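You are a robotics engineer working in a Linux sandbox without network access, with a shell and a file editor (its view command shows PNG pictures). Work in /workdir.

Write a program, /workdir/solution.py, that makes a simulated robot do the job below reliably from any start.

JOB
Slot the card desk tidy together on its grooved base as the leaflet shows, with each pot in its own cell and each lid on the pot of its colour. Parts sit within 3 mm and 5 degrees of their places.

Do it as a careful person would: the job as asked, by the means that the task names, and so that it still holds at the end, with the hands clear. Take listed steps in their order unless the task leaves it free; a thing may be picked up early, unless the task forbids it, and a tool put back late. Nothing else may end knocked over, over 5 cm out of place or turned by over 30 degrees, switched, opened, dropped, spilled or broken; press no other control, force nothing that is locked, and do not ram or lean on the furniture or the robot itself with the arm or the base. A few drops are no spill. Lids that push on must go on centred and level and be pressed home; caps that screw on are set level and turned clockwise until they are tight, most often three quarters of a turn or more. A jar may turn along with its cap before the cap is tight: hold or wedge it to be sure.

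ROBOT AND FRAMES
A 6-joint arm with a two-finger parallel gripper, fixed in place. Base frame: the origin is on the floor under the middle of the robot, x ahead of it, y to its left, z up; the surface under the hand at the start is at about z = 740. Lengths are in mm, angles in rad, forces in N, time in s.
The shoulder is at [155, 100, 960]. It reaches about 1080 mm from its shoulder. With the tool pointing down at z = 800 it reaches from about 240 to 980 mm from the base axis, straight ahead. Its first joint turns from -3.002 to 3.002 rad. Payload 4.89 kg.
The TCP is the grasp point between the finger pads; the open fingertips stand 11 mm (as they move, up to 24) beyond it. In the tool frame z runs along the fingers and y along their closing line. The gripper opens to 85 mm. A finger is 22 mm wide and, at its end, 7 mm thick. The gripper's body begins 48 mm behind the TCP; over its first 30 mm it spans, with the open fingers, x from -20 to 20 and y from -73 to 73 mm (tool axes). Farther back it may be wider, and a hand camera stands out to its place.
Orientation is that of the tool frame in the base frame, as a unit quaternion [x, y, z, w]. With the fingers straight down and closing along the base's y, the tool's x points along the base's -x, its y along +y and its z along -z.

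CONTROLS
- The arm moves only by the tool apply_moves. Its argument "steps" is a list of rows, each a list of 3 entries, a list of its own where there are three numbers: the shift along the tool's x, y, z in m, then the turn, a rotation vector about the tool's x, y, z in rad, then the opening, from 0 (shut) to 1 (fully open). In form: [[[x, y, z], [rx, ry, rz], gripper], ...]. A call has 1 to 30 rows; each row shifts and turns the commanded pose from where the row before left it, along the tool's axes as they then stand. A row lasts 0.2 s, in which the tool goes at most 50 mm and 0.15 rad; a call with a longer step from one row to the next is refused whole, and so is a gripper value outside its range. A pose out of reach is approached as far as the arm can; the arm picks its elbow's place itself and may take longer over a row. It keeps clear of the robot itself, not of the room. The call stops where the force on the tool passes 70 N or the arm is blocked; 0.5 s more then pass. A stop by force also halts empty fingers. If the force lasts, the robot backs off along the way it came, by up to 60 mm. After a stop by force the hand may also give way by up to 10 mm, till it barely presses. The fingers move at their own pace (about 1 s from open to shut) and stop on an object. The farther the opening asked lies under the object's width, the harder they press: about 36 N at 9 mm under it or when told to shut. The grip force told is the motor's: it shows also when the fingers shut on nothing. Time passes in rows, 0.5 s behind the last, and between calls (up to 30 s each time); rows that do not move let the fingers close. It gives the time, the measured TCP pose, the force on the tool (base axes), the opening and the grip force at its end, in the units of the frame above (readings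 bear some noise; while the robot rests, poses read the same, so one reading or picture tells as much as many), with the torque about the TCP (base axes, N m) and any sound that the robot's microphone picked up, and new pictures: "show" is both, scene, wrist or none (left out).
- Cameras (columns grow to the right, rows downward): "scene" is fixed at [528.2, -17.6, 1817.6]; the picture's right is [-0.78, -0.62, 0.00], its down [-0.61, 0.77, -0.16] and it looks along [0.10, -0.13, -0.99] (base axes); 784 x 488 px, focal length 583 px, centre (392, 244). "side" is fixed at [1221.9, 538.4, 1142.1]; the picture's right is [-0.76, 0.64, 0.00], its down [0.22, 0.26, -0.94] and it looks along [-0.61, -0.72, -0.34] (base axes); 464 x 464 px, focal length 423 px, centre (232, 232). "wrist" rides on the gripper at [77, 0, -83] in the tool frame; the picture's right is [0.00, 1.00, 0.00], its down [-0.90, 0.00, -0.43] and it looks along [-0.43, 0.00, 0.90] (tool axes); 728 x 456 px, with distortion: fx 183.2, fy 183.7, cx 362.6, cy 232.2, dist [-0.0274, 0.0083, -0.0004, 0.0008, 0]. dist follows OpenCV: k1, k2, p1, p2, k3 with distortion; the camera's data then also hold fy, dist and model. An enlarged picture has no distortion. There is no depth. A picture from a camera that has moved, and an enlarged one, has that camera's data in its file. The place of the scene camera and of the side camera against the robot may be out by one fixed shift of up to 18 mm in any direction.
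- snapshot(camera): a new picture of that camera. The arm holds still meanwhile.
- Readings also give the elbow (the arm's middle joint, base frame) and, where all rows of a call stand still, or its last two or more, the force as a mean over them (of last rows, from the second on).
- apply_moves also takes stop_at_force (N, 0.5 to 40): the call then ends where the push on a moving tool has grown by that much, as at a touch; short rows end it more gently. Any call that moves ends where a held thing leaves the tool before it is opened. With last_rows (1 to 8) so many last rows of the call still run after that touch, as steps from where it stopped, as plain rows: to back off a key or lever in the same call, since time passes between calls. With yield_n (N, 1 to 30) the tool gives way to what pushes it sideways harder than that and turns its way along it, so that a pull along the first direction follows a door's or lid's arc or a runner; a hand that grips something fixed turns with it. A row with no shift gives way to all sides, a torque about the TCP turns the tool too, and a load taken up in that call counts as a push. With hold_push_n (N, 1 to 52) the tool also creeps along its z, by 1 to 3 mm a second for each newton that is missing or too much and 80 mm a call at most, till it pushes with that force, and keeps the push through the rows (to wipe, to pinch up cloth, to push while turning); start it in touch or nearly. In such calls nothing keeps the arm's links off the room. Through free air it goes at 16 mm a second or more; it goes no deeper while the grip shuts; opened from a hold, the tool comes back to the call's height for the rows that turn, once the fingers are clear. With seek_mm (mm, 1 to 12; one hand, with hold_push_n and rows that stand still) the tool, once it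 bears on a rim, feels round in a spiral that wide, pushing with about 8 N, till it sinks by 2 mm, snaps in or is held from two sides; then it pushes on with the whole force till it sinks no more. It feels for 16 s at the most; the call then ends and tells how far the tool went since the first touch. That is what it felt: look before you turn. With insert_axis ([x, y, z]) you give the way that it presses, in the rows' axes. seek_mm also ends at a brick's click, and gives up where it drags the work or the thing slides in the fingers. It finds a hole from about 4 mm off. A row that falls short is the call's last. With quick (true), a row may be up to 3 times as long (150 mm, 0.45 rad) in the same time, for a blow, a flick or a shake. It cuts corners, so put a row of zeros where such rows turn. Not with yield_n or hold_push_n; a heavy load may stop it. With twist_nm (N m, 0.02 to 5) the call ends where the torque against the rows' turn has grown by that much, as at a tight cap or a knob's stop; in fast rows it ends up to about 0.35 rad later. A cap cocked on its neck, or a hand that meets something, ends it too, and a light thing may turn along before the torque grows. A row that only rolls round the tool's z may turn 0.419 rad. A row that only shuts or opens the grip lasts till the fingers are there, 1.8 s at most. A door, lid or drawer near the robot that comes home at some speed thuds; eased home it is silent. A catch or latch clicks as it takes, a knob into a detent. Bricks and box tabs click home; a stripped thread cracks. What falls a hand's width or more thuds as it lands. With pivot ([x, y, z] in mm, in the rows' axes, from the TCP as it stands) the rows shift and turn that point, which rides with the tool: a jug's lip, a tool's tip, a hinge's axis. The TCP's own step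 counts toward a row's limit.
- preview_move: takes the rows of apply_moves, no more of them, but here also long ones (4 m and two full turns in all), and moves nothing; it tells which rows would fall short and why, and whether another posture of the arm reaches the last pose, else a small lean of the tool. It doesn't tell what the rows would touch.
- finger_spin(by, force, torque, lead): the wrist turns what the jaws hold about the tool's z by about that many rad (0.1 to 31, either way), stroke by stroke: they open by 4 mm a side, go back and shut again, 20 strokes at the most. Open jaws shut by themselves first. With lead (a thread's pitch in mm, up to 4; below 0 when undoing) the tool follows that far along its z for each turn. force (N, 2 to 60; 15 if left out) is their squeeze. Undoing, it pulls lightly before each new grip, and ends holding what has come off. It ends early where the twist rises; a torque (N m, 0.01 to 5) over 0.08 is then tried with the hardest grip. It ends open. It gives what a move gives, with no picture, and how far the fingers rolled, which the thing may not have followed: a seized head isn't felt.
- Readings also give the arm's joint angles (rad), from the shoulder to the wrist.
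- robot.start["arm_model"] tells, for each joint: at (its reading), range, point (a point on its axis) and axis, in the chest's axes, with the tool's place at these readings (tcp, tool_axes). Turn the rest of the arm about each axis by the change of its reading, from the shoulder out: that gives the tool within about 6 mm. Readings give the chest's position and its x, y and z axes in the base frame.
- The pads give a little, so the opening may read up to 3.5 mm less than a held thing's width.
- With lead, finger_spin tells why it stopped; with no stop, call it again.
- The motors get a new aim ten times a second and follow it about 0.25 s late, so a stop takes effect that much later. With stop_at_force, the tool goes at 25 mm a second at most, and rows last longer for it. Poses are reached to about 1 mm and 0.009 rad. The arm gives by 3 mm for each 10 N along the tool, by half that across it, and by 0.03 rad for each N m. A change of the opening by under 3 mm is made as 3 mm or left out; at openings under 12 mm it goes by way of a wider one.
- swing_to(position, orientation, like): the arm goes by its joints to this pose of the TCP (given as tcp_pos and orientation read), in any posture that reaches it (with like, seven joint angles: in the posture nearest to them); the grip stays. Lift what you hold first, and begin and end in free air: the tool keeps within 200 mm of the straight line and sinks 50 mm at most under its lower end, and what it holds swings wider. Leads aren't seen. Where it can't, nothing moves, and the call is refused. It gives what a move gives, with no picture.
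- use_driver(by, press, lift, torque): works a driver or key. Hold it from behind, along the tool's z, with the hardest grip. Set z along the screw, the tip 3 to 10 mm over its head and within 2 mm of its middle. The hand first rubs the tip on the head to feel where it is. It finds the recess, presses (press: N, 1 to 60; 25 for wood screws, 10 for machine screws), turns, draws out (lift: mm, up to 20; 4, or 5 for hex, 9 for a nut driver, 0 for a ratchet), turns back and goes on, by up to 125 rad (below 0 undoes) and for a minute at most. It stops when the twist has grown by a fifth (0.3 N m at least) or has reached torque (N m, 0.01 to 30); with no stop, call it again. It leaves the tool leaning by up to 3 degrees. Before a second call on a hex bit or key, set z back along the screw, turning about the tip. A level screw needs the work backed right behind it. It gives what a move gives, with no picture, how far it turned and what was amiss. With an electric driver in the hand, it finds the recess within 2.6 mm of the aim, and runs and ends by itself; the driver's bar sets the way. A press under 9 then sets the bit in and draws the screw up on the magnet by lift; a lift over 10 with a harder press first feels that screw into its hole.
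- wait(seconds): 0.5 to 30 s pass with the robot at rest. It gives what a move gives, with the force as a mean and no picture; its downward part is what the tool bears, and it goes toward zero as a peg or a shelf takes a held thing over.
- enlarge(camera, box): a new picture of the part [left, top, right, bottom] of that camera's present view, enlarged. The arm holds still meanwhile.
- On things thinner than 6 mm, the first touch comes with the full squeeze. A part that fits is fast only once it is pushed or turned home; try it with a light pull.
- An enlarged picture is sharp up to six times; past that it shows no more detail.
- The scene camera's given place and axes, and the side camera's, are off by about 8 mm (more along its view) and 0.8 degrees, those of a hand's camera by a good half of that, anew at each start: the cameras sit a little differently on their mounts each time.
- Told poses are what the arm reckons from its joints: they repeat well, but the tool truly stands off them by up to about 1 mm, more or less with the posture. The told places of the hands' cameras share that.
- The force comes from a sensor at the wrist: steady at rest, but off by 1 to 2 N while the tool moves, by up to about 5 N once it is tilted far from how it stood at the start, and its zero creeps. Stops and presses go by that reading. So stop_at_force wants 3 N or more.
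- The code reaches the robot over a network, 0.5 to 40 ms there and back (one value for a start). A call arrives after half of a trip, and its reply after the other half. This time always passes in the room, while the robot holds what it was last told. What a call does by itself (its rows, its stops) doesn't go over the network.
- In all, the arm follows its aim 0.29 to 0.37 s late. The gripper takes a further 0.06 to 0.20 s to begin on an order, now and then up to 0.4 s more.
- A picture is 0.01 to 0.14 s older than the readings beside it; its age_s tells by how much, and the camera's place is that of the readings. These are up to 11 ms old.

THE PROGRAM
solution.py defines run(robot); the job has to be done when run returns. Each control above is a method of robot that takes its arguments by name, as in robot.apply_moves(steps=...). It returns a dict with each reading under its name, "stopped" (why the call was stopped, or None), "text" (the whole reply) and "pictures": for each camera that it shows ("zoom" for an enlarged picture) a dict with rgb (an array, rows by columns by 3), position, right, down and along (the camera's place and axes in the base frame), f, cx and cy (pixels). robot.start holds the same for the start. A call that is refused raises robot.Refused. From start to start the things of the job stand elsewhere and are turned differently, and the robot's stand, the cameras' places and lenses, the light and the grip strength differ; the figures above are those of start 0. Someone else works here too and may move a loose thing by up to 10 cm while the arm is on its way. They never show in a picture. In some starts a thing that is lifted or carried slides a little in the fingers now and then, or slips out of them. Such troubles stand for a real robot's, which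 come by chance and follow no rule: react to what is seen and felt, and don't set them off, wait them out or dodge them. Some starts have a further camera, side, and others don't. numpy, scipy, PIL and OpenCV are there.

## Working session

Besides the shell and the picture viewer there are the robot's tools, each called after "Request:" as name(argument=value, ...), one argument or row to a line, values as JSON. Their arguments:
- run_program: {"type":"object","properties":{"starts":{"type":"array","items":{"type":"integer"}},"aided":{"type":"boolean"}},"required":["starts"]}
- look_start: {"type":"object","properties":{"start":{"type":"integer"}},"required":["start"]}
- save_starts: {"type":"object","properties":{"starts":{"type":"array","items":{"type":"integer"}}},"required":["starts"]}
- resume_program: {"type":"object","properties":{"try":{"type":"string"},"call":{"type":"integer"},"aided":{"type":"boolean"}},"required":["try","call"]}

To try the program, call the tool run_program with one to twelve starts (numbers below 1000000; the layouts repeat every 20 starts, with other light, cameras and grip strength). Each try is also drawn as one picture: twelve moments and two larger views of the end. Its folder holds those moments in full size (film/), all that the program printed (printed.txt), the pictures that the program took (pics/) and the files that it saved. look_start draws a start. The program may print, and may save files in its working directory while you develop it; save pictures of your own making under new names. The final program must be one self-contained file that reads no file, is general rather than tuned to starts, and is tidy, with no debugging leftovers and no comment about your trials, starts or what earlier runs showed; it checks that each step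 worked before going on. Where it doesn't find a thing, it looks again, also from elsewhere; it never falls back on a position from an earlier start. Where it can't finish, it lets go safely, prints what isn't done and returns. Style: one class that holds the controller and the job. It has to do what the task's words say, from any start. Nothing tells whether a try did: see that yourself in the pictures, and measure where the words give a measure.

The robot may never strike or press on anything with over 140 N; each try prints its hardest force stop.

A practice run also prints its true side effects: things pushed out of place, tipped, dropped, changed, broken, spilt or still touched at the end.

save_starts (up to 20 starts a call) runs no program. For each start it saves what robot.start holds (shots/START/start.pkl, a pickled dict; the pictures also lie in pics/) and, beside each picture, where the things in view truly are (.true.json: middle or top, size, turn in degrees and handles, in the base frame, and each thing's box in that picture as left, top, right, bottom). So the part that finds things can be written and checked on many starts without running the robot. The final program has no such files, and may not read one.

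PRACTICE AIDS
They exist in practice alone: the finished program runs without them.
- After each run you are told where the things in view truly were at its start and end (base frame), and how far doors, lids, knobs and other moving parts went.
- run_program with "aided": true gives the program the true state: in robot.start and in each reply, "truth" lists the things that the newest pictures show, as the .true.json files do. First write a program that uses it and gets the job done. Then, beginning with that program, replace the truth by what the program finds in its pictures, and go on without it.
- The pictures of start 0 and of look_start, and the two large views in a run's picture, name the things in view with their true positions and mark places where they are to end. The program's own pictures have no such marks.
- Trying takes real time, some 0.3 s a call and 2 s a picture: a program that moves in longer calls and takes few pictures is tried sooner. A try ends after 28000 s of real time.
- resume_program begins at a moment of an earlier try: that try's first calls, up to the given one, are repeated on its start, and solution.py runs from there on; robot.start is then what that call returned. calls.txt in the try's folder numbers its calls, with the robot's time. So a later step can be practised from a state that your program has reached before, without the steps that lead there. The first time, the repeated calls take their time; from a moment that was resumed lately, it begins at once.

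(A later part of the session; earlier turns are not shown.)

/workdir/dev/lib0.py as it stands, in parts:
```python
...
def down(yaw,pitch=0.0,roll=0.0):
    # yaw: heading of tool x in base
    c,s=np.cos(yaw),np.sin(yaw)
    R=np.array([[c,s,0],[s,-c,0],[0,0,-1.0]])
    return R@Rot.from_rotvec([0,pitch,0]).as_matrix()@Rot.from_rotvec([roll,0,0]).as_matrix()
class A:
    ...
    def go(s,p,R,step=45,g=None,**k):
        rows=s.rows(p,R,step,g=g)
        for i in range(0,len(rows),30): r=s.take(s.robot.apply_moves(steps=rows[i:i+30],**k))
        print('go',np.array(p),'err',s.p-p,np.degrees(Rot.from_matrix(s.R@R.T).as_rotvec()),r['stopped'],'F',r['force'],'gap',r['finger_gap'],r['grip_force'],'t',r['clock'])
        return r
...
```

Request:
run_program(
  starts=[1],
  aided=true,
)

```text
start 1: the program ran to its end; ended at 42 s after 45 calls; force stops 0; side effects: none; picture: runs/003_start1/film.png
truly, at the start (base frame, mm): grooved base middle [482.0, -495.0, 749.0], turned 176.0 degrees; long card wall middle [722.0, -527.0, 775.0], turned 180.0 degrees; long card wall middle [722.0, -561.0, 775.0], turned 180.0 degrees; long card wall middle [722.0, -595.0, 775.0], turned 180.0 degrees; short card wall middle [722.0, -391.0, 770.0], turned 180.0 degrees; short card wall middle [722.0, -425.0, 770.0], turned 180.0 degrees; short card wall middle [722.0, -459.0, 770.0], turned 180.0 degrees; short card wall middle [722.0, -493.0, 770.0], turned 180.0 degrees; teal card pot middle [392.0, -335.0, 786.0], turned -148.0 degrees; orange card pot middle [290.0, -381.0, 788.0], turned 78.0 degrees; blue card pot middle [220.0, -493.0, 778.0], turned -179.0 degrees; blue card lid middle [26.0, -367.0, 759.0], turned 118.0 degrees; red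 card pot middle [172.0, -689.0, 769.0], turned 61.0 degrees; red card lid middle [75.0, -563.0, 762.0], turned -121.0 degrees; yellow card pot middle [534.0, -354.0, 769.0], turned 28.0 degrees; yellow card lid middle [202.0, -300.0, 753.0], turned 122.0 degrees
truly, at the end (base frame, mm): grooved base middle [482.0, -495.0, 749.0], turned 176.0 degrees; long card wall middle [722.0, -527.0, 775.0], turned 180.0 degrees; long card wall middle [722.0, -561.0, 775.0], turned 180.0 degrees; long card wall middle [722.0, -595.0, 775.0], turned 180.0 degrees; short card wall middle [722.0, -391.0, 770.0], turned 180.0 degrees; short card wall middle [722.0, -425.0, 770.0], turned 180.0 degrees; short card wall middle [722.0, -459.0, 770.0], turned 180.0 degrees; short card wall middle [722.0, -493.0, 770.0], turned 180.0 degrees; teal card pot middle [392.0, -335.0, 786.0], turned -148.0 degrees; orange card pot middle [290.0, -381.0, 788.0], turned 78.0 degrees; blue card pot middle [220.0, -493.0, 778.0], turned -179.0 degrees; blue card lid middle [26.0, -367.0, 759.0], turned 118.0 degrees; red card pot middle [172.0, -689.0, 769.0], turned 61.0 degrees; red card lid middle [75.0, -563.0, 762.0], turned -121.0 degrees; yellow card pot middle [534.0, -354.0, 769.0], turned 28.0 degrees; yellow card lid middle [202.0, -300.0, 753.0], turned 122.0 degrees
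 axes: [[1.0, -0.0001, 0.0], [0.0001, 1.0, 0.0], [0.0, 0.0, 1.0]]
go [ 600 -400 1000] err [0.  0.4 0.6] [0. 0. 0.] None F [-0.1, -0.1, -0.4] gap 85.2 0.0 t 2.6
go [ 600 -400 1000] err [0.  0.4 0.5] [0. 0. 0.] None F [-0.3, 0.1, -0.1] gap 85.2 0.0 t 3.5
go [ 600.3 -400.  1000. ] err [ 0.2 -0.7 -0.6] [0. 0. 0.] None F [-0.3, 0.2, -0.2] gap 85.2 0.1 t 4.3
go [ 600.3 -400.5 1000. ] err [ 0.1 -0.5  0.4] [0. 0. 0.] None F [0.0, 0.0, -0.2] gap 85.2 0.1 t 5.1
[600.4, -401.0, 1000.3] [0.0, 1.0, 0.0, 0.0]
[600.4, -401.0, 1000.3] [0.0, 1.0, 0.0, 0.0]
[600.4, -401.0, 1000.3] [0.0, 1.0, 0.0, 0.0]
[600.4, -401.0, 1000.3] [0.0, 1.0, 0.0, 0.0]
[599.4, -400.4, 1000.5] [0.0, 1.0, 0.0, 0.0]
[599.5, -400.5, 1000.5] [0.0, 1.0, 0.0, 0.0]
[599.5, -400.5, 1000.5] [0.0, 1.0, 0.0, 0.0]
[599.5, -400.5, 1000.5] [0.0, 1.0, 0.0, 0.0]
[599.5, -400.4, 1000.5] [0.0, 1.0, 0.0, 0.0]
[599.5, -400.5, 1000.5] [0.0, 1.0, 0.0, 0.0]
[599.5, -400.5, 1000.5] [0.0, 1.0, 0.0, 0.0]
[599.5, -400.5, 1000.5] [0.0, 1.0, 0.0, 0.0]
[600.6, -400.8, 1000.5] [0.0, 1.0, 0.0, 0.0]
go [ 482.   -468.56  891.55] err [-0.3   0.36 -0.75] [ 0.08 -0.24  0.16] None F [0.0, 0.6, 0.0] gap 85.2 0.1 t 19.0
go [ 482.   -527.48  890.21] err [-0.3  -0.42  0.59] [-0.17  0.18 -0.04] None F [-0.2, 0.0, 0.2] gap 85.2 0.1 t 20.6
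go [ 600 -400 1000] err [ 0.3  0.3 -0.1] [-0.08  0.08 -0.16] None F [-0.2, 0.0, -0.2] gap 85.2 0.0 t 22.3
go [ 722.   -275.33  874.07] err [-0.6  -0.77 -0.07] [ 0.03 -0.21  0.15] None F [-0.4, 0.1, -1.4] gap 85.2 0.0 t 24.8
go [ 722 -450 1000] err [ 0.  -0.9  0. ] [ 0.16 -0.    0.16] None F [0.0, 0.3, -0.5] gap 85.2 0.0 t 26.6
go [ 722.   -513.89  896.96] err [-0.2   1.69 -0.46] [-0.19  0.24 -0.03] None F [-0.4, 0.4, -0.5] gap 85.2 0.1 t 28.6
go [ 722 -450 1000] err [ 0.4  0.1 -0.3] [ 0.34 -0.   -0.11] None F [-0.3, 0.1, -0.2] gap 85.2 0.0 t 31.8
go [ 637.2  -500.    900.46] err [-0.5  -0.9   1.14] [-0.   -0.17  0.  ] None F [-1.1, -0.4, -0.5] gap 85.2 0.0 t 33.2
go [ 600 -400 1000] err [ 0.3  0.7 -1.1] [-0.34 -0.11 -0.11] None F [-0.4, 0.5, -0.5] gap 85.2 0.1 t 34.7
go [ 524.8  -354.    877.46] err [-0.1   0.9   0.74] [ 0.11  0.34 -0.11] None F [0.3, 0.2, 0.2] gap 85.2 0.0 t 36.1
go [ 400 -400 1000] err [-0.4 -0.8  0.1] [-0.11 -0.34  0.  ] None F [-0.2, 0.2, -0.2] gap 85.2 0.1 t 37.8
go [ 200 -400 1000] err [ 0.5 -0.2  0.5] [ 0.41 -0.24  0.16] None F [-0.2, 0.1, 0.4] gap 85.2 0.0 t 40.8
go [ 202.   -236.56  824.56] err [ -0.8  -55.14  58.14] [11.51  0.54  0.09] None F [-0.4, 0.1, -1.0] gap 85.2 0.1 t 42.5
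```

```bash
cd /workdir; cat > dev/mont.py <<'E'
import cv2,numpy as np,sys,glob
# mont.py out cols scale files...
out,cols,sc=sys.argv[1],int(sys.argv[2]),float(sys.argv[3])
fs=sys.argv[4:]
ims=[cv2.imread(f) for f in fs]
H=max(i.shape[0] for i in ims);W=max(i.shape[1] for i in ims)
def pad(i,f):
    o=np.zeros((H,W,3),np.uint8);o[:i.shape[0],:i.shape[1]]=i
    o=cv2.resize(o,None,fx=sc,fy=sc,interpolation=cv2.INTER_AREA if sc<1 else cv2.INTER_CUBIC)
    cv2.putText(o,f.split('/')[-1][:-4],(3,12),0,0.4,(0,255,255),1);return o
ims=[pad(i,f) for i,f in zip(ims,fs)]
while len(ims)%cols: ims.append(ims[0]*0)
cv2.imwrite(out,np.vstack([np.hstack(ims[k:k+cols]) for k in range(0,len(ims),cols)]))
E
ls runs/003_start1/pics/*.png; head -20 runs/003_start1/printed.txt; fs=$(ls runs/003_start1/pics/*.png | tail -n +4); python3 dev/mont.py pics/a.png 2 1 $(echo $fs | cut -d' ' -f1-6);  python3 dev/mont.py pics/b.png 2 1 $(echo $fs | cut -d' ' -f7-14)
```

```text
runs/003_start1/pics/000_scene.png
runs/003_start1/pics/000_side.png
runs/003_start1/pics/000_wrist.png
runs/003_start1/pics/023_wrist.png
runs/003_start1/pics/024_zoom.png
runs/003_start1/pics/025_zoom.png
runs/003_start1/pics/027_zoom.png
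runs/003_start1/pics/028_zoom.png
runs/003_start1/pics/032_wrist.png
runs/003_start1/pics/033_zoom.png
runs/003_start1/pics/034_zoom.png
runs/003_start1/pics/038_zoom.png
runs/003_start1/pics/039_zoom.png
runs/003_start1/pics/042_zoom.png
runs/003_start1/pics/043_zoom.png
runs/003_start1/pics/047_zoom.png
runs/003_start1/pics/052_zoom.png
go [ 600 -400 1000] err [ 0.1  0.3 -0.5] [0. 0. 0.] None F [-0.2, 0.2, 0.0] gap 85.2 0.0 t 1.8
clock: 1.8
tcp_pos: [600.1, -399.7, 999.5]
orientation: [0.0, 1.0, 0.0, 0.0]
force: [-0.2, 0.2, 0.0]
ft_torque: [-0.02, -0.01, 0.01]
finger_gap: 85.2
grip_force: 0.0
joint angles: [-0.838, 0.438, 0.0, 1.4, 1.838, 1.571, -0.838]
elbow: [185.8, -129.2, 1345.1]
joints allow a turn about the tool's z of: [3.84, -2.094]
chest position: [0.1, -0.1, 959.8]
chest axes: [[1.0, -0.0001, 0.0], [0.0001, 1.0, 0.0], [0.0, 0.0, 1.0]]
go [ 600 -400 1000] err [0.  0.4 0.6] [0. 0. 0.] None F [-0.1, -0.1, -0.4] gap 85.2 0.0 t 2.6
go [ 600 -400 1000] err [0.  0.4 0.5] [0. 0. 0.] None F [-0.3, 0.1, -0.1] gap 85.2 0.0 t 3.5
go [ 600.3 -400.  1000. ] err [ 0.2 -0.7 -0.6] [0. 0. 0.] None F [-0.3, 0.2, -0.2] gap 85.2 0.1 t 4.3
go [ 600.3 -400.5 1000. ] err [ 0.1 -0.5  0.4] [0. 0. 0.] None F [0.0, 0.0, -0.2] gap 85.2 0.1 t 5.1
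[600.4, -401.0, 1000.3] [0.0, 1.0, 0.0, 0.0]
[600.4, -401.0, 1000.3] [0.0, 1.0, 0.0, 0.0]
[600.4, -401.0, 1000.3] [0.0, 1.0, 0.0, 0.0]
```

View /workdir/pics/a.png

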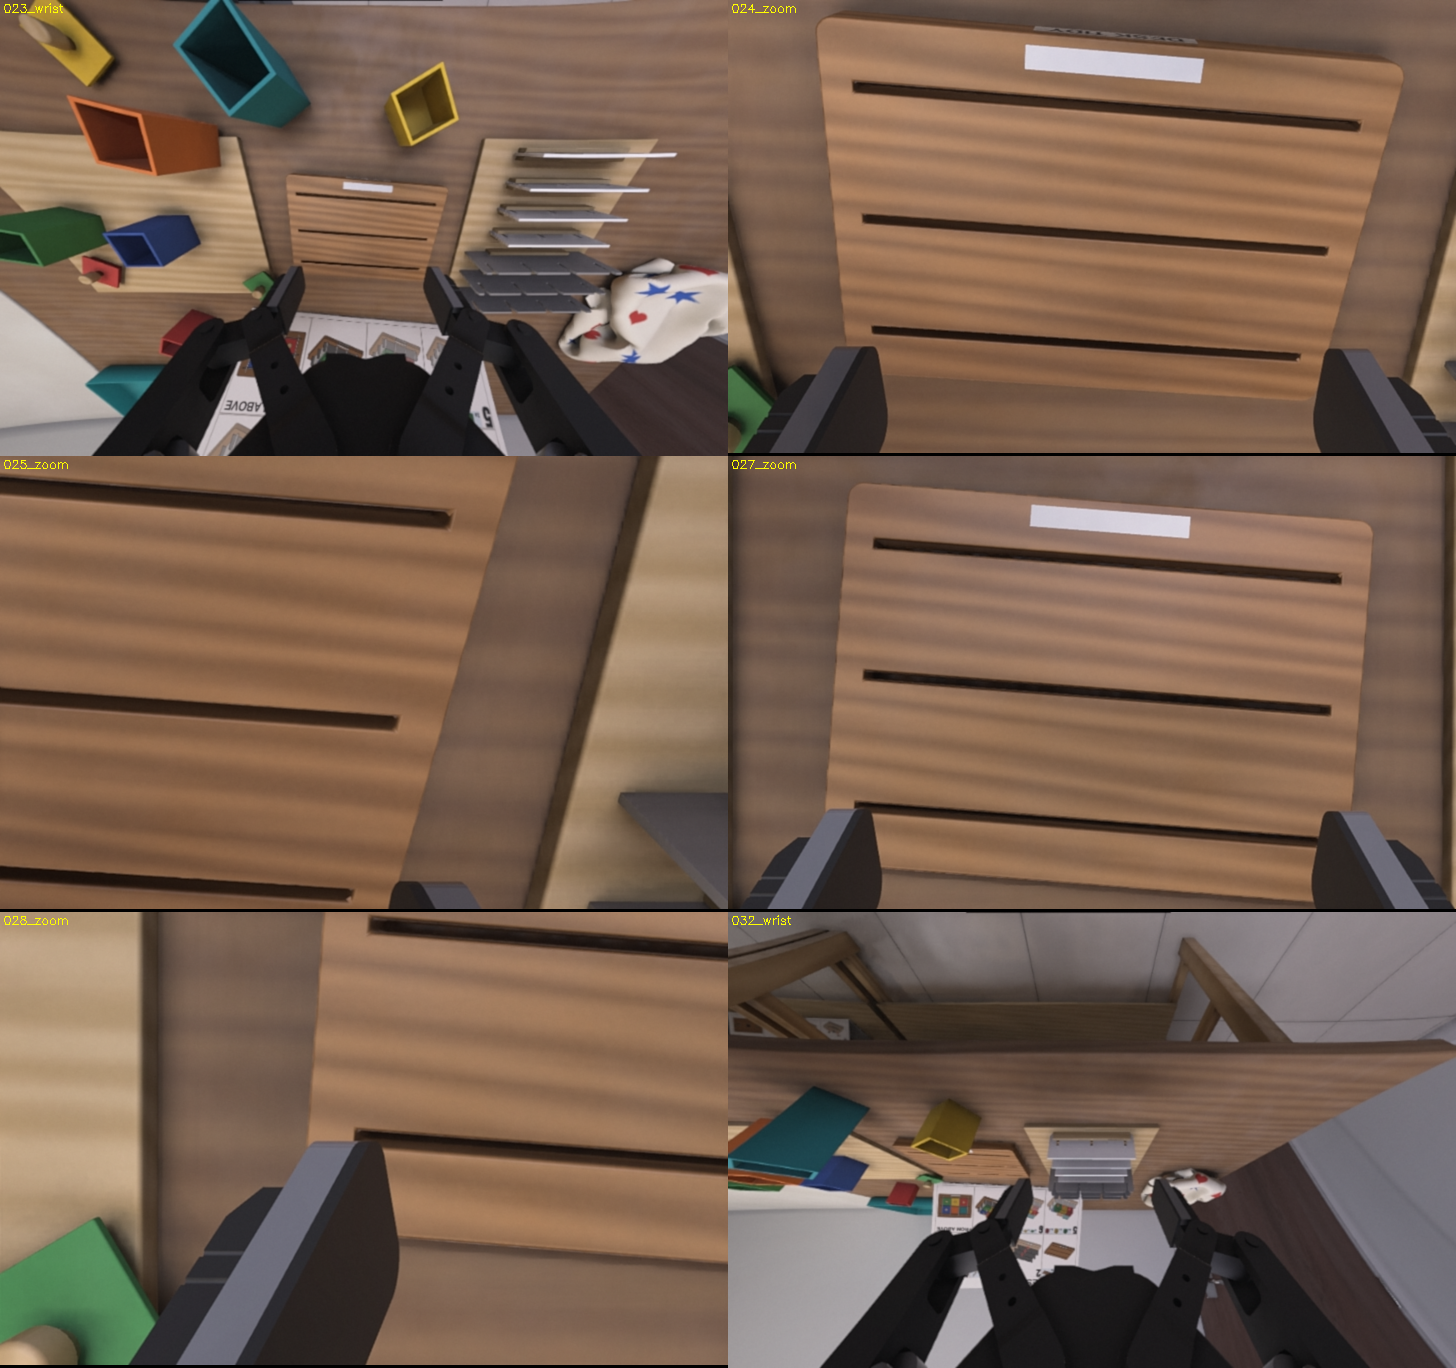

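View /workdir/pics/b.png

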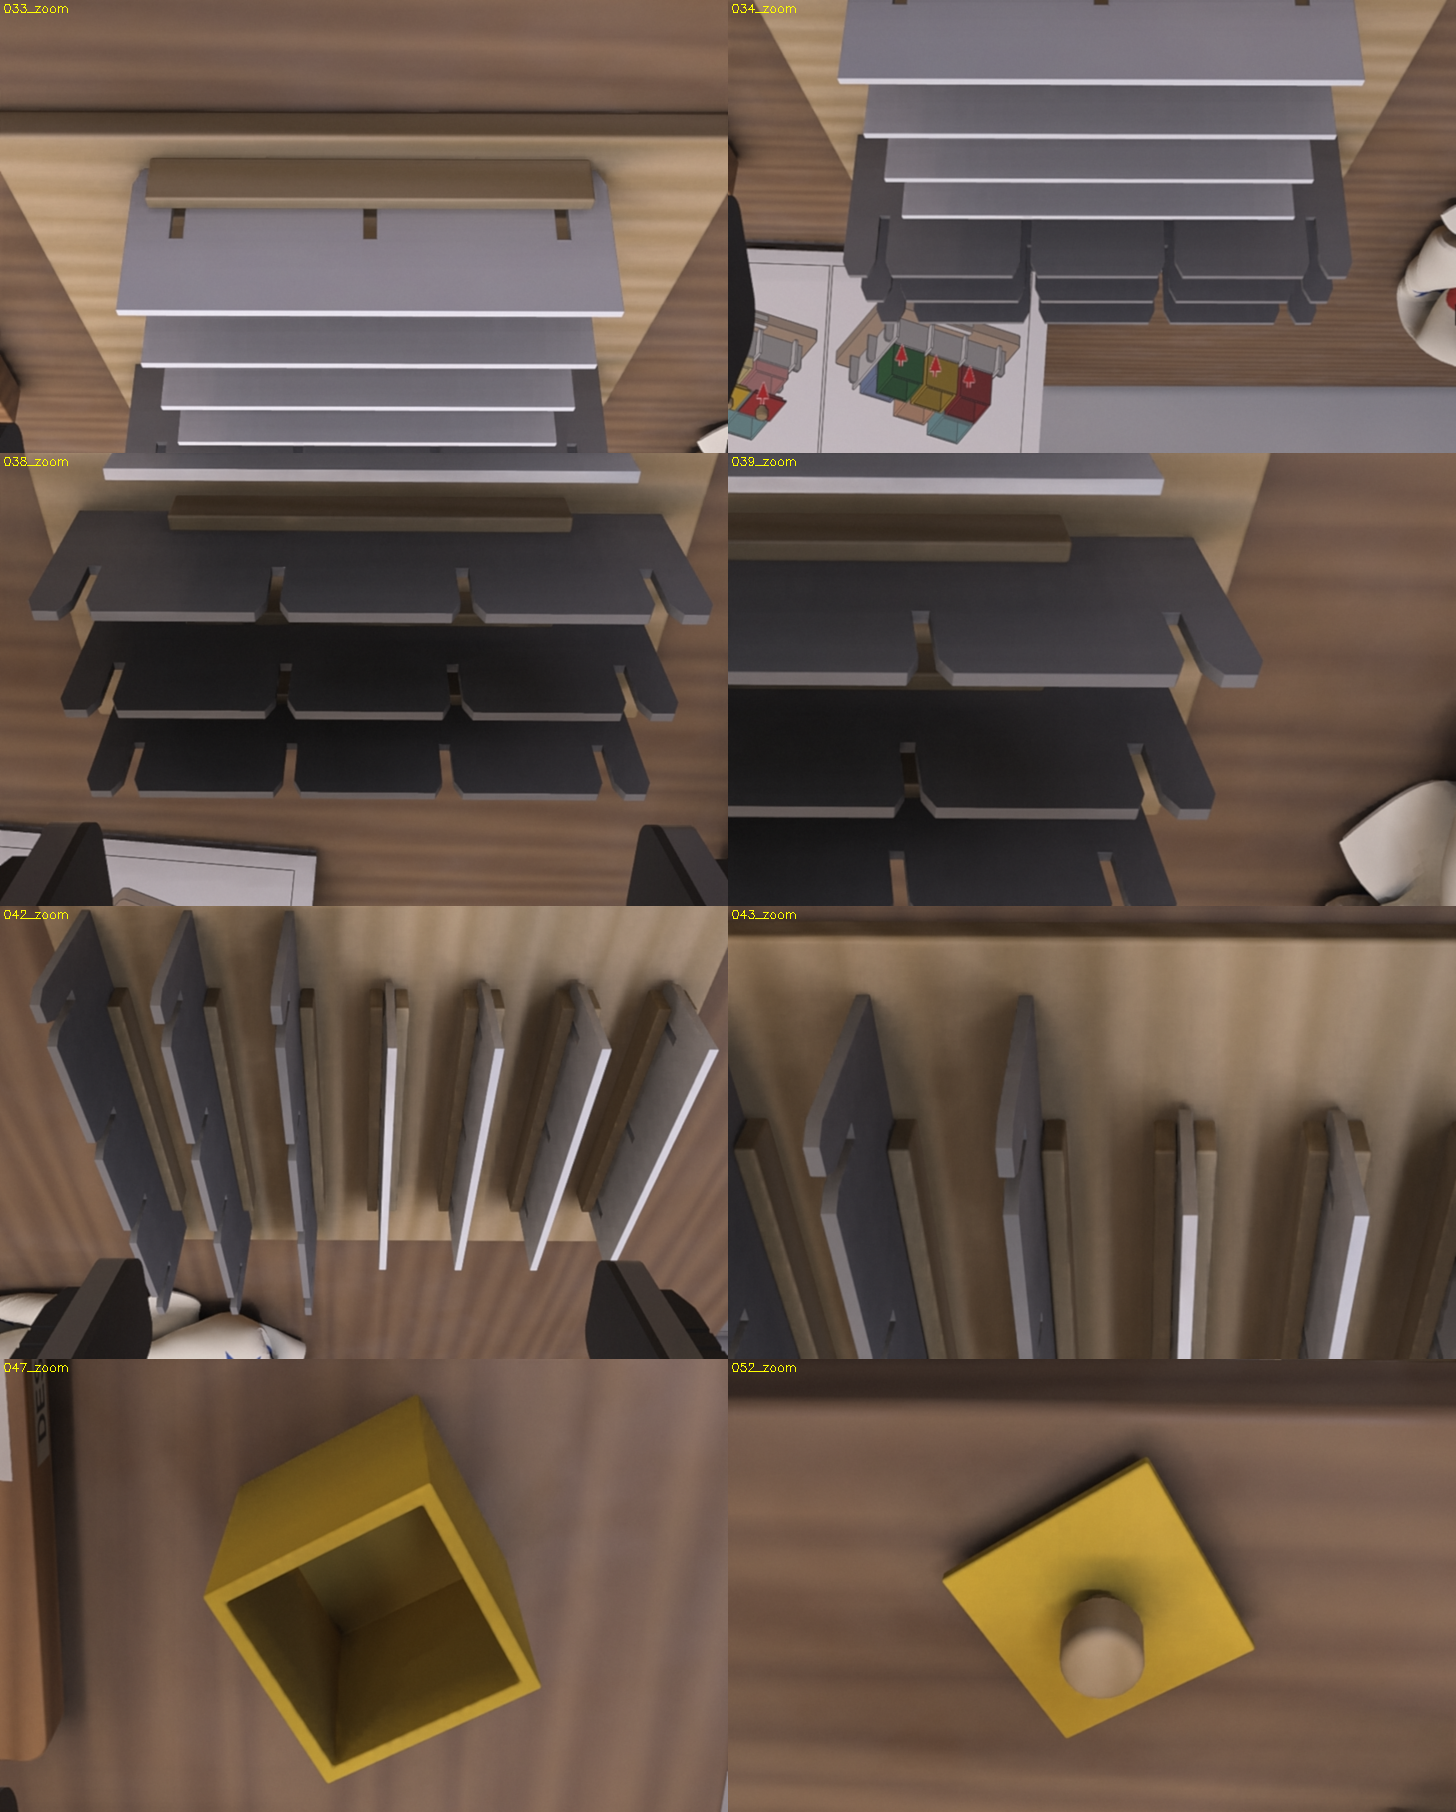

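```bash
cd /workdir; cat dev/lib0.py > solution.py; cat >> solution.py <<'E'
def run(robot):
    a=A(robot)
    pi=np.pi
    a.go([600,-400,1000],down(pi))
    L=[]
    def st(d,r=(0,0,0),n=1,**k):
        x=robot.apply_moves(steps=[[[v/1000 for v in d],list(r),1]]+[[[0,0,0],[0,0,0],1]]*(n-1),**k)
        L.append((d,r,x['tcp_pos'],x['orientation'],x['joint angles'],x['clock']))
    for ax in range(3):
        for sg in (1,-1):
            for i in range(16):
                d=[0,0,0];d[ax]=0.25*sg;st(d)
    for sg in (1,-1):
        for i in range(16): st([0,0,0],[0,0,0.001*sg])
    for sg in (1,-1):
        for i in range(12): st([0,0,0],[0,0.001*sg,0])
    for i in range(8):
        st([10,0,0]);st([-10,0,0])
    for i in range(8):
        st([0,0,-10]);st([0,0,10])
    pickle.dump(L,open('L.pkl','wb'))
    print(robot.preview_move(steps=[[[0,0,0.1],[0,0,0],1],[[0,0,0],[0,0,-2.5],1],[[-.6,0,0],[0,0,0],1]]))
    print(robot.preview_move(steps=[[[0,0,0.1],[0,0,0],1],[[0,0,0],[0,0,1.5],1]]))
    for g in [0.8,0.6,0.5,0.4,0.3,0.2,0.15,0.1,0.05,0.0,0.1,0.2,0.5]:
        r=robot.apply_moves(steps=[[[0,0,0],[0,0,0],g]]);print(g,r['finger_gap'],r['grip_force'],r['clock'],r['tcp_pos'])
        if g in(0.6,0.2,0): robot.enlarge(camera='wrist',box=[242,200,482,350])
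    print(r)
E
```

```text
(no output)
```

Request:
run_program(
  starts=[1],
)

```text
start 1: the program ran to its end; ended at 171 s after 204 calls; force stops 0; side effects: none; picture: runs/004_start1/film.png
truly, at the start (base frame, mm): grooved base middle [482.0, -495.0, 749.0], turned 176.0 degrees; long card wall middle [722.0, -527.0, 775.0], turned 180.0 degrees; long card wall middle [722.0, -561.0, 775.0], turned 180.0 degrees; long card wall middle [722.0, -595.0, 775.0], turned 180.0 degrees; short card wall middle [722.0, -391.0, 770.0], turned 180.0 degrees; short card wall middle [722.0, -425.0, 770.0], turned 180.0 degrees; short card wall middle [722.0, -459.0, 770.0], turned 180.0 degrees; short card wall middle [722.0, -493.0, 770.0], turned 180.0 degrees; teal card pot middle [392.0, -335.0, 786.0], turned -148.0 degrees; orange card pot middle [290.0, -381.0, 788.0], turned 78.0 degrees; blue card pot middle [220.0, -493.0, 778.0], turned -179.0 degrees; blue card lid middle [26.0, -367.0, 759.0], turned 118.0 degrees; red card pot middle [172.0, -689.0, 769.0], turned 61.0 degrees; red card lid middle [75.0, -563.0, 762.0], turned -121.0 degrees; yellow card pot middle [534.0, -354.0, 769.0], turned 28.0 degrees; yellow card lid middle [202.0, -300.0, 753.0], turned 122.0 degrees
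truly, at the end (base frame, mm): grooved base middle [482.0, -495.0, 749.0], turned 176.0 degrees; long card wall middle [722.0, -527.0, 775.0], turned 180.0 degrees; long card wall middle [722.0, -561.0, 775.0], turned 180.0 degrees; long card wall middle [722.0, -595.0, 775.0], turned 180.0 degrees; short card wall middle [722.0, -391.0, 770.0], turned 180.0 degrees; short card wall middle [722.0, -425.0, 770.0], turned 180.0 degrees; short card wall middle [722.0, -459.0, 770.0], turned 180.0 degrees; short card wall middle [722.0, -493.0, 770.0], turned 180.0 degrees; teal card pot middle [392.0, -335.0, 786.0], turned -148.0 degrees; orange card pot middle [290.0, -381.0, 788.0], turned 78.0 degrees; blue card pot middle [220.0, -493.0, 778.0], turned -179.0 degrees; blue card lid middle [26.0, -367.0, 759.0], turned 118.0 degrees; red card pot middle [172.0, -689.0, 769.0], turned 61.0 degrees; red card lid middle [75.0, -563.0, 762.0], turned -121.0 degrees; yellow card pot middle [534.0, -354.0, 769.0], turned 28.0 degrees; yellow card lid middle [202.0, -300.0, 753.0], turned 122.0 degrees
go [ 600 -400 1000] err [ 0.1  0.3 -0.5] [0. 0. 0.] None F [-0.2, 0.2, 0.0] gap 85.2 0.0 t 1.8
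{'stopped': None, 'text': 'would fall short: row 2, 3 (row 2: joint 6 at its end (1 is at the shoulder); short by 1.0 mm and 0.262 rad; no clear posture reaches the last pose from here)', 'would fall short': 'row 2, 3 (row 2: joint 6 at its end (1 is at the shoulder); short by 1.0 mm and 0.262 rad; no clear posture reaches the last pose from here)', 'pictures': {}}
{'stopped': None, 'text': 'every row is in reach', 'every row is in reach': '', 'pictures': {}}
0.8 68.5 0.1 156.4 [599.9, -399.4, 1000.2]
0.6 51.1 0.1 157.6 [599.9, -399.4, 1000.1]
0.5 42.5 0.0 158.7 [599.9, -399.4, 1000.1]
0.4 34.4 0.1 159.7 [599.9, -399.4, 1000.1]
0.3 25.1 0.1 160.9 [599.9, -399.4, 1000.1]
0.2 17.1 0.1 162.0 [599.9, -399.4, 1000.1]
0.15 12.4 0.1 163.0 [599.9, -399.4, 1000.1]
0.1 8.7 0.0 164.5 [599.9, -399.4, 1000.1]
0.05 3.7 0.1 165.7 [599.9, -399.4, 1000.1]
0.0 0.0 27.4 167.1 [599.9, -399.4, 1000.1]
0.1 8.1 0.1 168.2 [599.9, -399.4, 1000.1]
0.2 16.7 0.0 169.4 [599.9, -399.4, 1000.1]
0.5 42.8 0.0 170.7 [599.9, -399.4, 1000.1]
{'stopped': None, 'text': "clock: 170.7\ntcp_pos: [599.9, -399.4, 1000.1]\norientation: [0.0, 1.0, 0.0, 0.0]\nforce: [0.0, 0.0, 0.3]\nmean force: [-0.14, -0.03, 0.17]\nft_torque: [0.0, 0.01, 0.01]\nfinger_gap: 42.8\ngrip_force: 0.0\njoint angles: [-0.838, 0.436, 0.0, 1.4, 1.838, 1.571, -0.838]\nelbow: [185.0, -128.8, 1344.9]\njoints allow a turn about the tool's z of: [3.84, -2.094]\nchest position: [0.1, -0.1, 959.8]\nchest axes: [[1.0, 0.0, 0.0], [0.0, 1.0, 0.0], [0.0, 0.0, 1.0]]", 'clock': 170.7, 'tcp_pos': [599.9, -399.4, 1000.1], 'orientation': [0.0, 1.0, 0.0, 0.0], 'force': [0.0, 0.0, 0.3], 'mean force': [-0.14, -0.03, 0.17], 'ft_torque': [0.0, 0.01, 0.01], 'finger_gap': 42.8, 'grip_force': 0.0, 'joint angles': [-0.838, 0.436, 0.0, 1.4, 1.838, 1.571, -0.838], 'elbow':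 [185.0, -128.8, 1344.9], "joints allow a turn about the tool's z of": [3.84, -2.094], 'chest position': [0.1, -0.1, 959.8], 'chest axes': [[1.0, 0.0, 0.0], [0.0, 1.0, 0.0], [0.0, 0.0, 1.0]], 'pictures': {}}
```

```bash
cd /workdir; ls runs/004_start1; python3 - <<'E'
import pickle,numpy as np,glob
L=pickle.load(open(glob.glob('runs/004_start1/**/L.pkl',recursive=True)[0],'rb'))
c=np.array([600,-400,1000.]);r=np.zeros(3);last=None
for i,(d,rv,p,q,j,t) in enumerate(L):
    c=c+np.array(d)*[-1,1,-1];r=r+rv
    key=(np.array(p),np.array(j))
    if last is None or np.abs(key[0]-last[0]).max()>0.25 or np.abs(key[1]-last[1]).max()>0.0011:
        print(i,(c-[600,-400,1000]).round(2),r.round(3),'->',(np.array(p)-[600,-400,1000]).round(1),q,j[:2]+j[3:])
    last=key
E
python3 dev/mont.py pics/a.png 2 0.8 runs/004_start1/pics/*zoom.png
```

```text
L.pkl
calls.txt
film
film.png
pics
printed.txt
solution.py
0 [-0.25  0.    0.  ] [0. 0. 0.] -> [0.  0.4 0.6] [0.0, 1.0, 0.0, 0.0] [-0.838, 0.436, 1.4, 1.836, 1.571, -0.838]
5 [-1.5  0.   0. ] [0. 0. 0.] -> [-1.   0.8  0.5] [0.0, 1.0, 0.0, 0.0] [-0.838, 0.435, 1.403, 1.838, 1.571, -0.838]
8 [-2.25  0.    0.  ] [0. 0. 0.] -> [-1.5 -0.1  0.4] [0.0, 1.0, 0.0, 0.0] [-0.84, 0.435, 1.401, 1.838, 1.571, -0.84]
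10 [-2.75  0.    0.  ] [0. 0. 0.] -> [-2.3  0.3  0.6] [0.0, 1.0, -0.001, 0.0] [-0.841, 0.433, 1.405, 1.84, 1.571, -0.841]
11 [-3.  0.  0.] [0. 0. 0.] -> [-2.3  0.3  0.4] [0.0, 1.0, 0.0, 0.0] [-0.841, 0.433, 1.405, 1.838, 1.571, -0.841]
22 [-2.25  0.    0.  ] [0. 0. 0.] -> [-1.4  0.2  0.3] [0.0, 1.0, 0.0, 0.0] [-0.84, 0.435, 1.401, 1.838, 1.571, -0.84]
27 [-1.  0.  0.] [0. 0. 0.] -> [0.  0.4 0.6] [0.0, 1.0, 0.0, 0.0] [-0.838, 0.436, 1.4, 1.836, 1.571, -0.838]
35 [0. 1. 0.] [0. 0. 0.] -> [0.3 1.6 0.3] [0.0, 1.0, 0.0, 0.0] [-0.836, 0.436, 1.4, 1.838, 1.571, -0.836]
41 [0.  2.5 0. ] [0. 0. 0.] -> [0.7 2.5 0.5] [0.0, 1.0, 0.0, 0.0] [-0.834, 0.435, 1.401, 1.838, 1.571, -0.834]
45 [0.  3.5 0. ] [0. 0. 0.] -> [-0.2  2.8  0.5] [0.0, 1.0, 0.0, 0.0] [-0.836, 0.433, 1.405, 1.838, 1.571, -0.836]
46 [0.   3.75 0.  ] [0. 0. 0.] -> [0.2 3.8 0.5] [0.0, 1.0, 0.0, 0.0] [-0.834, 0.433, 1.405, 1.838, 1.571, -0.834]
51 [0. 3. 0.] [0. 0. 0.] -> [-0.1  2.8  0.4] [0.0, 1.0, 0.0, 0.0] [-0.836, 0.433, 1.405, 1.838, 1.571, -0.836]
54 [0.   2.25 0.  ] [0. 0. 0.] -> [0.8 2.2 0.4] [0.0, 1.0, 0.0, 0.0] [-0.834, 0.436, 1.401, 1.838, 1.571, -0.834]
56 [0.   1.75 0.  ] [0. 0. 0.] -> [0.4 1.3 0.5] [0.0, 1.0, 0.0, 0.0] [-0.836, 0.436, 1.4, 1.836, 1.571, -0.836]
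61 [0.  0.5 0. ] [0. 0. 0.] -> [0.2 0.3 0.4] [0.0, 1.0, 0.0, 0.0] [-0.838, 0.436, 1.4, 1.836, 1.571, -0.838]
65 [ 0.   0.  -0.5] [0. 0. 0.] -> [ 0.1  0.7 -0.5] [0.0, 1.0, 0.0, 0.0] [-0.838, 0.438, 1.401, 1.84, 1.571, -0.838]
70 [ 0.    0.   -1.75] [0. 0. 0.] -> [ 0.1  0.4 -1.7] [0.0, 1.0, 0.0, 0.0] [-0.838, 0.438, 1.403, 1.841, 1.571, -0.838]
75 [ 0.  0. -3.] [0. 0. 0.] -> [ 0.1  0.7 -2.7] [0.0, 1.0, 0.0, 0.0] [-0.838, 0.438, 1.405, 1.843, 1.571, -0.838]
85 [ 0.   0.  -2.5] [0. 0. 0.] -> [ 0.   0.4 -1.6] [0.0, 1.0, 0.0, 0.0] [-0.838, 0.438, 1.403, 1.841, 1.571, -0.838]
90 [ 0.    0.   -1.25] [0. 0. 0.] -> [ 0.1  0.7 -0.7] [0.0, 1.0, 0.0, 0.0] [-0.838, 0.436, 1.401, 1.84, 1.571, -0.838]
91 [ 0.  0. -1.] [0. 0. 0.] -> [ 0.1  0.7 -0.8] [0.0, 1.0, 0.0, 0.0] [-0.838, 0.438, 1.401, 1.84, 1.571, -0.838]
95 [0. 0. 0.] [0. 0. 0.] -> [0.  0.6 0.4] [0.0, 1.0, 0.0, 0.0] [-0.838, 0.436, 1.4, 1.836, 1.571, -0.838]
101 [0. 0. 0.] [0.    0.    0.006] -> [0.  0.6 0.3] [0.004, 1.0, 0.0, 0.0] [-0.838, 0.436, 1.4, 1.836, 1.571, -0.829]
109 [0. 0. 0.] [0.    0.    0.014] -> [0.  0.6 0.3] [0.009, 1.0, 0.0, 0.0] [-0.838, 0.436, 1.4, 1.836, 1.571, -0.82]
116 [0. 0. 0.] [0.    0.    0.011] -> [0.  0.6 0.3] [0.004, 1.0, 0.0, 0.0] [-0.838, 0.436, 1.4, 1.836, 1.571, -0.829]
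117 [0. 0. 0.] [0.   0.   0.01] -> [0.  0.6 0.3] [0.004, 1.0, 0.0, 0.0] [-0.838, 0.436, 1.4, 1.838, 1.571, -0.829]
118 [0. 0. 0.] [0.    0.    0.009] -> [0.  0.6 0.3] [0.004, 1.0, 0.0, 0.0] [-0.838, 0.436, 1.4, 1.836, 1.571, -0.829]
119 [0. 0. 0.] [0.    0.    0.008] -> [0.  0.6 0.3] [0.004, 1.0, 0.0, 0.0] [-0.838, 0.436, 1.4, 1.838, 1.571, -0.829]
120 [0. 0. 0.] [0.    0.    0.007] -> [0.  0.6 0.3] [0.004, 1.0, 0.0, 0.0] [-0.838, 0.436, 1.4, 1.836, 1.571, -0.829]
121 [0. 0. 0.] [0.    0.    0.006] -> [0.  0.6 0.3] [0.004, 1.0, 0.0, 0.0] [-0.838, 0.436, 1.4, 1.838, 1.571, -0.829]
122 [0. 0. 0.] [0.    0.    0.005] -> [0.  0.6 0.3] [0.004, 1.0, 0.0, 0.0] [-0.838, 0.436, 1.4, 1.836, 1.571, -0.829]
124 [0. 0. 0.] [0.    0.    0.003] -> [0.  0.6 0.3] [0.0, 1.0, 0.0, 0.0] [-0.838, 0.436, 1.4, 1.836, 1.571, -0.838]
126 [0. 0. 0.] [0.    0.    0.001] -> [0.  0.6 0.3] [0.0, 1.0, 0.0, 0.0] [-0.838, 0.436, 1.4, 1.838, 1.571, -0.838]
128 [0. 0. 0.] [0.    0.001 0.   ] -> [0.  0.6 0.3] [0.0, 1.0, 0.0, 0.0] [-0.838, 0.436, 1.4, 1.836, 1.571, -0.838]
132 [0. 0. 0.] [0.    0.005 0.   ] -> [0.  0.6 0.3] [0.0, 1.0, 0.0, 0.0] [-0.838, 0.436, 1.4, 1.838, 1.571, -0.838]
133 [0. 0. 0.] [0.    0.006 0.   ] -> [0.  0.5 0.4] [0.0, 1.0, 0.001, -0.004] [-0.836, 0.442, 1.391, 1.824, 1.574, -0.836]
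134 [0. 0. 0.] [0.    0.007 0.   ] -> [0.1 0.6 0.3] [0.0, 1.0, 0.001, -0.004] [-0.836, 0.442, 1.391, 1.826, 1.574, -0.836]
148 [0. 0. 0.] [0.    0.003 0.   ] -> [0.1 0.6 0.2] [0.0, 1.0, 0.0, 0.0] [-0.838, 0.436, 1.4, 1.838, 1.571, -0.838]
149 [0. 0. 0.] [0.    0.002 0.   ] -> [0.  0.6 0.3] [0.0, 1.0, 0.0, 0.0] [-0.838, 0.436, 1.4, 1.836, 1.571, -0.838]
152 [-10.   0.   0.] [0. 0. 0.] -> [-9.2  0.1  0.1] [0.0, 1.0, 0.0, 0.001] [-0.85, 0.419, 1.426, 1.847, 1.571, -0.85]
153 [0. 0. 0.] [0. 0. 0.] -> [ 0.2  0.7 -0.1] [0.0, 1.0, 0.0, 0.0] [-0.836, 0.438, 1.4, 1.836, 1.573, -0.838]
154 [-10.   0.   0.] [0. 0. 0.] -> [-9.9  0.7 -0.4] [0.0, 1.0, 0.0, 0.001] [-0.85, 0.419, 1.428, 1.848, 1.571, -0.85]
155 [0. 0. 0.] [0. 0. 0.] -> [0.8 0.6 0.1] [0.0, 1.0, 0.0, 0.0] [-0.836, 0.438, 1.396, 1.836, 1.573, -0.836]
156 [-10.   0.   0.] [0. 0. 0.] -> [-10.1   0.3  -0.3] [0.0, 1.0, 0.0, 0.001] [-0.85, 0.419, 1.428, 1.848, 1.571, -0.85]
157 [0. 0. 0.] [0. 0. 0.] -> [ 0.5  0.8 -0.2] [0.0, 1.0, 0.0, 0.0] [-0.836, 0.438, 1.398, 1.836, 1.571, -0.836]
158 [-10.   0.   0.] [0. 0. 0.] -> [-9.7  0.4 -0.1] [0.0, 1.0, 0.0, 0.001] [-0.85, 0.419, 1.428, 1.847, 1.571, -0.85]
159 [0. 0. 0.] [0. 0. 0.] -> [-0.3  0.4 -0.1] [0.0, 1.0, 0.0, 0.0] [-0.838, 0.436, 1.4, 1.836, 1.571, -0.838]
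160 [-10.   0.   0.] [0. 0. 0.] -> [-9.6  0.3  0.2] [0.0, 1.0, 0.0, 0.001] [-0.848, 0.419, 1.426, 1.847, 1.571, -0.848]
161 [0. 0. 0.] [0. 0. 0.] -> [0.  0.1 0.2] [0.0, 1.0, 0.0, 0.0] [-0.838, 0.438, 1.398, 1.836, 1.571, -0.838]
162 [-10.   0.   0.] [0. 0. 0.] -> [-9.3  0.4  0.3] [0.0, 1.0, 0.0, 0.001] [-0.848, 0.419, 1.426, 1.847, 1.571, -0.848]
163 [0. 0. 0.] [0. 0. 0.] -> [0.  0.4 0.2] [0.0, 1.0, 0.0, 0.0] [-0.838, 0.438, 1.4, 1.836, 1.571, -0.838]
164 [-10.   0.   0.] [0. 0. 0.] -> [-9.6  0.6  0.1] [0.0, 1.0, 0.0, 0.001] [-0.848, 0.419, 1.426, 1.847, 1.571, -0.848]
165 [0. 0. 0.] [0. 0. 0.] -> [-0.2  0.2  0. ] [0.0, 1.0, 0.0, 0.0] [-0.838, 0.438, 1.398, 1.836, 1.571, -0.838]
166 [-10.   0.   0.] [0. 0. 0.] -> [-9.3  0.5  0.3] [0.0, 1.0, 0.0, 0.001] [-0.848, 0.419, 1.426, 1.847, 1.571, -0.848]
167 [0. 0. 0.] [0. 0. 0.] -> [-0.3  0.1 -0.1] [0.0, 1.0, 0.0, 0.0] [-0.838, 0.438, 1.4, 1.836, 1.571, -0.838]
168 [ 0.  0. 10.] [0. 0. 0.] -> [-0.4  0.3  9.9] [0.0, 1.0, -0.001, 0.0] [-0.838, 0.431, 1.384, 1.815, 1.571, -0.838]
169 [0. 0. 0.] [0. 0. 0.] -> [-0.3  0.3  0.3] [0.0, 1.0, 0.0, 0.0] [-0.838, 0.436, 1.4, 1.836, 1.571, -0.838]
170 [ 0.  0. 10.] [0. 0. 0.] -> [-0.2  0.3  9.5] [0.0, 1.0, -0.001, 0.0] [-0.838, 0.431, 1.384, 1.815, 1.571, -0.838]
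171 [0. 0. 0.] [0. 0. 0.] -> [-0.3  0.3 -0.2] [0.0, 1.0, 0.0, 0.0] [-0.838, 0.436, 1.4, 1.838, 1.571, -0.838]
172 [ 0.  0. 10.] [0. 0. 0.] -> [-0.5  0.4 10.5] [0.0, 1.0, -0.001, 0.0] [-0.838, 0.429, 1.382, 1.813, 1.571, -0.838]
173 [0. 0. 0.] [0. 0. 0.] -> [-0.3  0.4 -0.3] [0.0, 1.0, 0.0, 0.0] [-0.838, 0.436, 1.401, 1.838, 1.571, -0.838]
174 [ 0.  0. 10.] [0. 0. 0.] -> [-0.2  0.4 10.3] [0.0, 1.0, -0.001, 0.0] [-0.838, 0.429, 1.382, 1.813, 1.571, -0.838]
175 [0. 0. 0.] [0. 0. 0.] -> [ 0.6 -0.1 -0.4] [0.0, 1.0, 0.0, 0.0] [-0.838, 0.44, 1.398, 1.838, 1.571, -0.838]
176 [ 0.  0. 10.] [0. 0. 0.] -> [-0.1  0.5 10.4] [0.0, 1.0, -0.001, 0.0] [-0.838, 0.429, 1.382, 1.815, 1.571, -0.838]
177 [0. 0. 0.] [0. 0. 0.] -> [0.  0.6 0.4] [0.0, 1.0, 0.0, 0.0] [-0.838, 0.436, 1.4, 1.836, 1.571, -0.838]
178 [ 0.  0. 10.] [0. 0. 0.] -> [-0.2  0.5 10.5] [0.0, 1.0, -0.001, 0.0] [-0.838, 0.429, 1.382, 1.813, 1.571, -0.838]
179 [0. 0. 0.] [0. 0. 0.] -> [-0.1  0.7 -0.4] [0.0, 1.0, 0.0, 0.0] [-0.838, 0.436, 1.401, 1.838, 1.571, -0.838]
180 [ 0.  0. 10.] [0. 0. 0.] -> [ 0.1  0.9 10.6] [0.0, 1.0, -0.001, 0.0] [-0.838, 0.429, 1.382, 1.813, 1.571, -0.838]
181 [0. 0. 0.] [0. 0. 0.] -> [-0.1  0.7 -0.5] [0.0, 1.0, 0.0, 0.0] [-0.838, 0.436, 1.401, 1.838, 1.571, -0.838]
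182 [ 0.  0. 10.] [0. 0. 0.] -> [-0.1  0.8 10.3] [0.0, 1.0, -0.001, 0.0] [-0.838, 0.429, 1.384, 1.815, 1.571, -0.838]
183 [0. 0. 0.] [0. 0. 0.] -> [-0.1  0.5  0.4] [0.0, 1.0, 0.0, 0.0] [-0.838, 0.436, 1.4, 1.836, 1.571, -0.838]
```

View /workdir/pics/a.png

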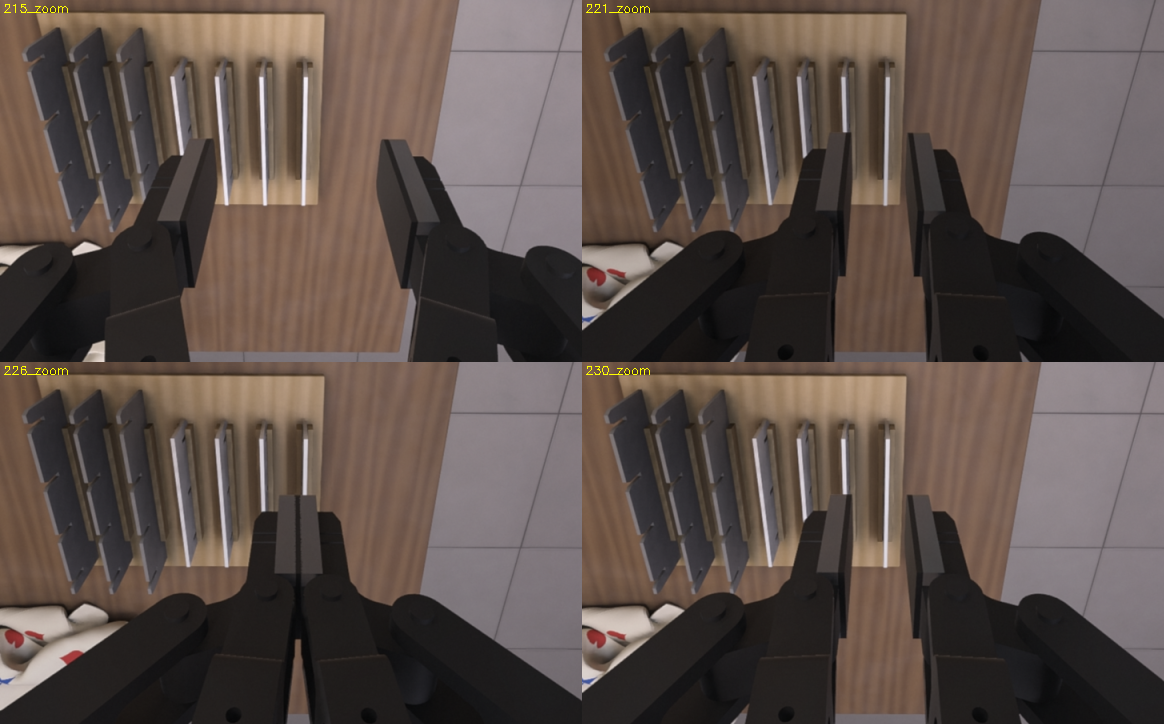

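```bash
cd /workdir; cat > dev/util.py <<'E'
import numpy as np, cv2, json
from scipy.spatial.transform import Rotation as Rot
np.set_printoptions(precision=2,suppress=True,linewidth=170)
def load(path):
    d=json.load(open(path[:-4]+'.json')); d={k:(np.array(v) if isinstance(v,list) else v) for k,v in d.items()}
    d['rgb']=cv2.imread(path)[:,:,::-1].copy(); return d
def ray(p,u,v):
    return p['right']*(u-p['cx'])/p['f']+p['down']*(v-p['cy'])/p['f']+p['along']
def hit(p,u,v,o,n):
    r=ray(p,u,v); return p['position']+r*((np.array(o)-p['position'])@n)/(r@n)
def rect(p,o,ex,ey,w,h,s):
    xs=np.arange(-w,w,1/s);ys=np.arange(-h,h,1/s);X,Y=np.meshgrid(xs,ys)
    P=np.array(o)+X[...,None]*np.array(ex)+Y[...,None]*np.array(ey)-p['position']
    z=P@p['along'];u=p['cx']+p['f']*(P@p['right'])/z;v=p['cy']+p['f']*(P@p['down'])/z
    return cv2.remap(p['rgb'],u.astype('f4'),v.astype('f4'),cv2.INTER_CUBIC)
E
python3 - <<'E'
import sys;sys.path.insert(0,'dev')
from util import *
a=np.radians(-4)
p=load('runs/003_start1/pics/027_zoom.png')
im=rect(p,[482,-495,758],[np.cos(a),np.sin(a),0],[np.sin(a),-np.cos(a),0],110,82,7)
cv2.imwrite('pics/a.png',im[:,:,::-1])
g=im.astype(float).mean(2)
for y0 in (0,):
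    prof=g[:,700:840].mean(1); d=np.gradient(prof)
    print([(round(i/7-82,1),round(d[i],1)) for i in range(1,len(d)-1) if abs(d[i])>1.5 and abs(d[i])>=abs(d[i-1]) and abs(d[i])>=abs(d[i+1])])
p=load('runs/003_start1/pics/038_zoom.png')
i1=rect(p,[722,-525.5,775],[1,0,0],[0,0,-1],100,34,7.7)
p=load('runs/003_start1/pics/033_zoom.png')
i2=rect(p,[722,-389.5,770],[1,0,0],[0,0,-1],100,34,7.7)
cv2.imwrite('pics/b.png',np.vstack([np.clip(i1*1.8,0,255).astype('u1'),i2])[:,:,::-1])
E
```

```text
[(-65.9, np.float64(9.1)), (-62.9, np.float64(19.4)), (-55.1, np.float64(-20.4)), (-46.9, np.float64(-15.5)), (-44.7, np.float64(-1.5)), (-44.0, np.float64(2.0)), (-42.9, np.float64(14.6)), (0.9, np.float64(-14.1)), (4.0, np.float64(5.7)), (4.9, np.float64(12.3)), (48.7, np.float64(-13.6)), (50.3, np.float64(4.4)), (52.6, np.float64(12.5)), (72.0, np.float64(-9.0)), (74.3, np.float64(2.9)), (81.1, np.float64(-10.2)), (81.7, np.float64(-10.9))]
```

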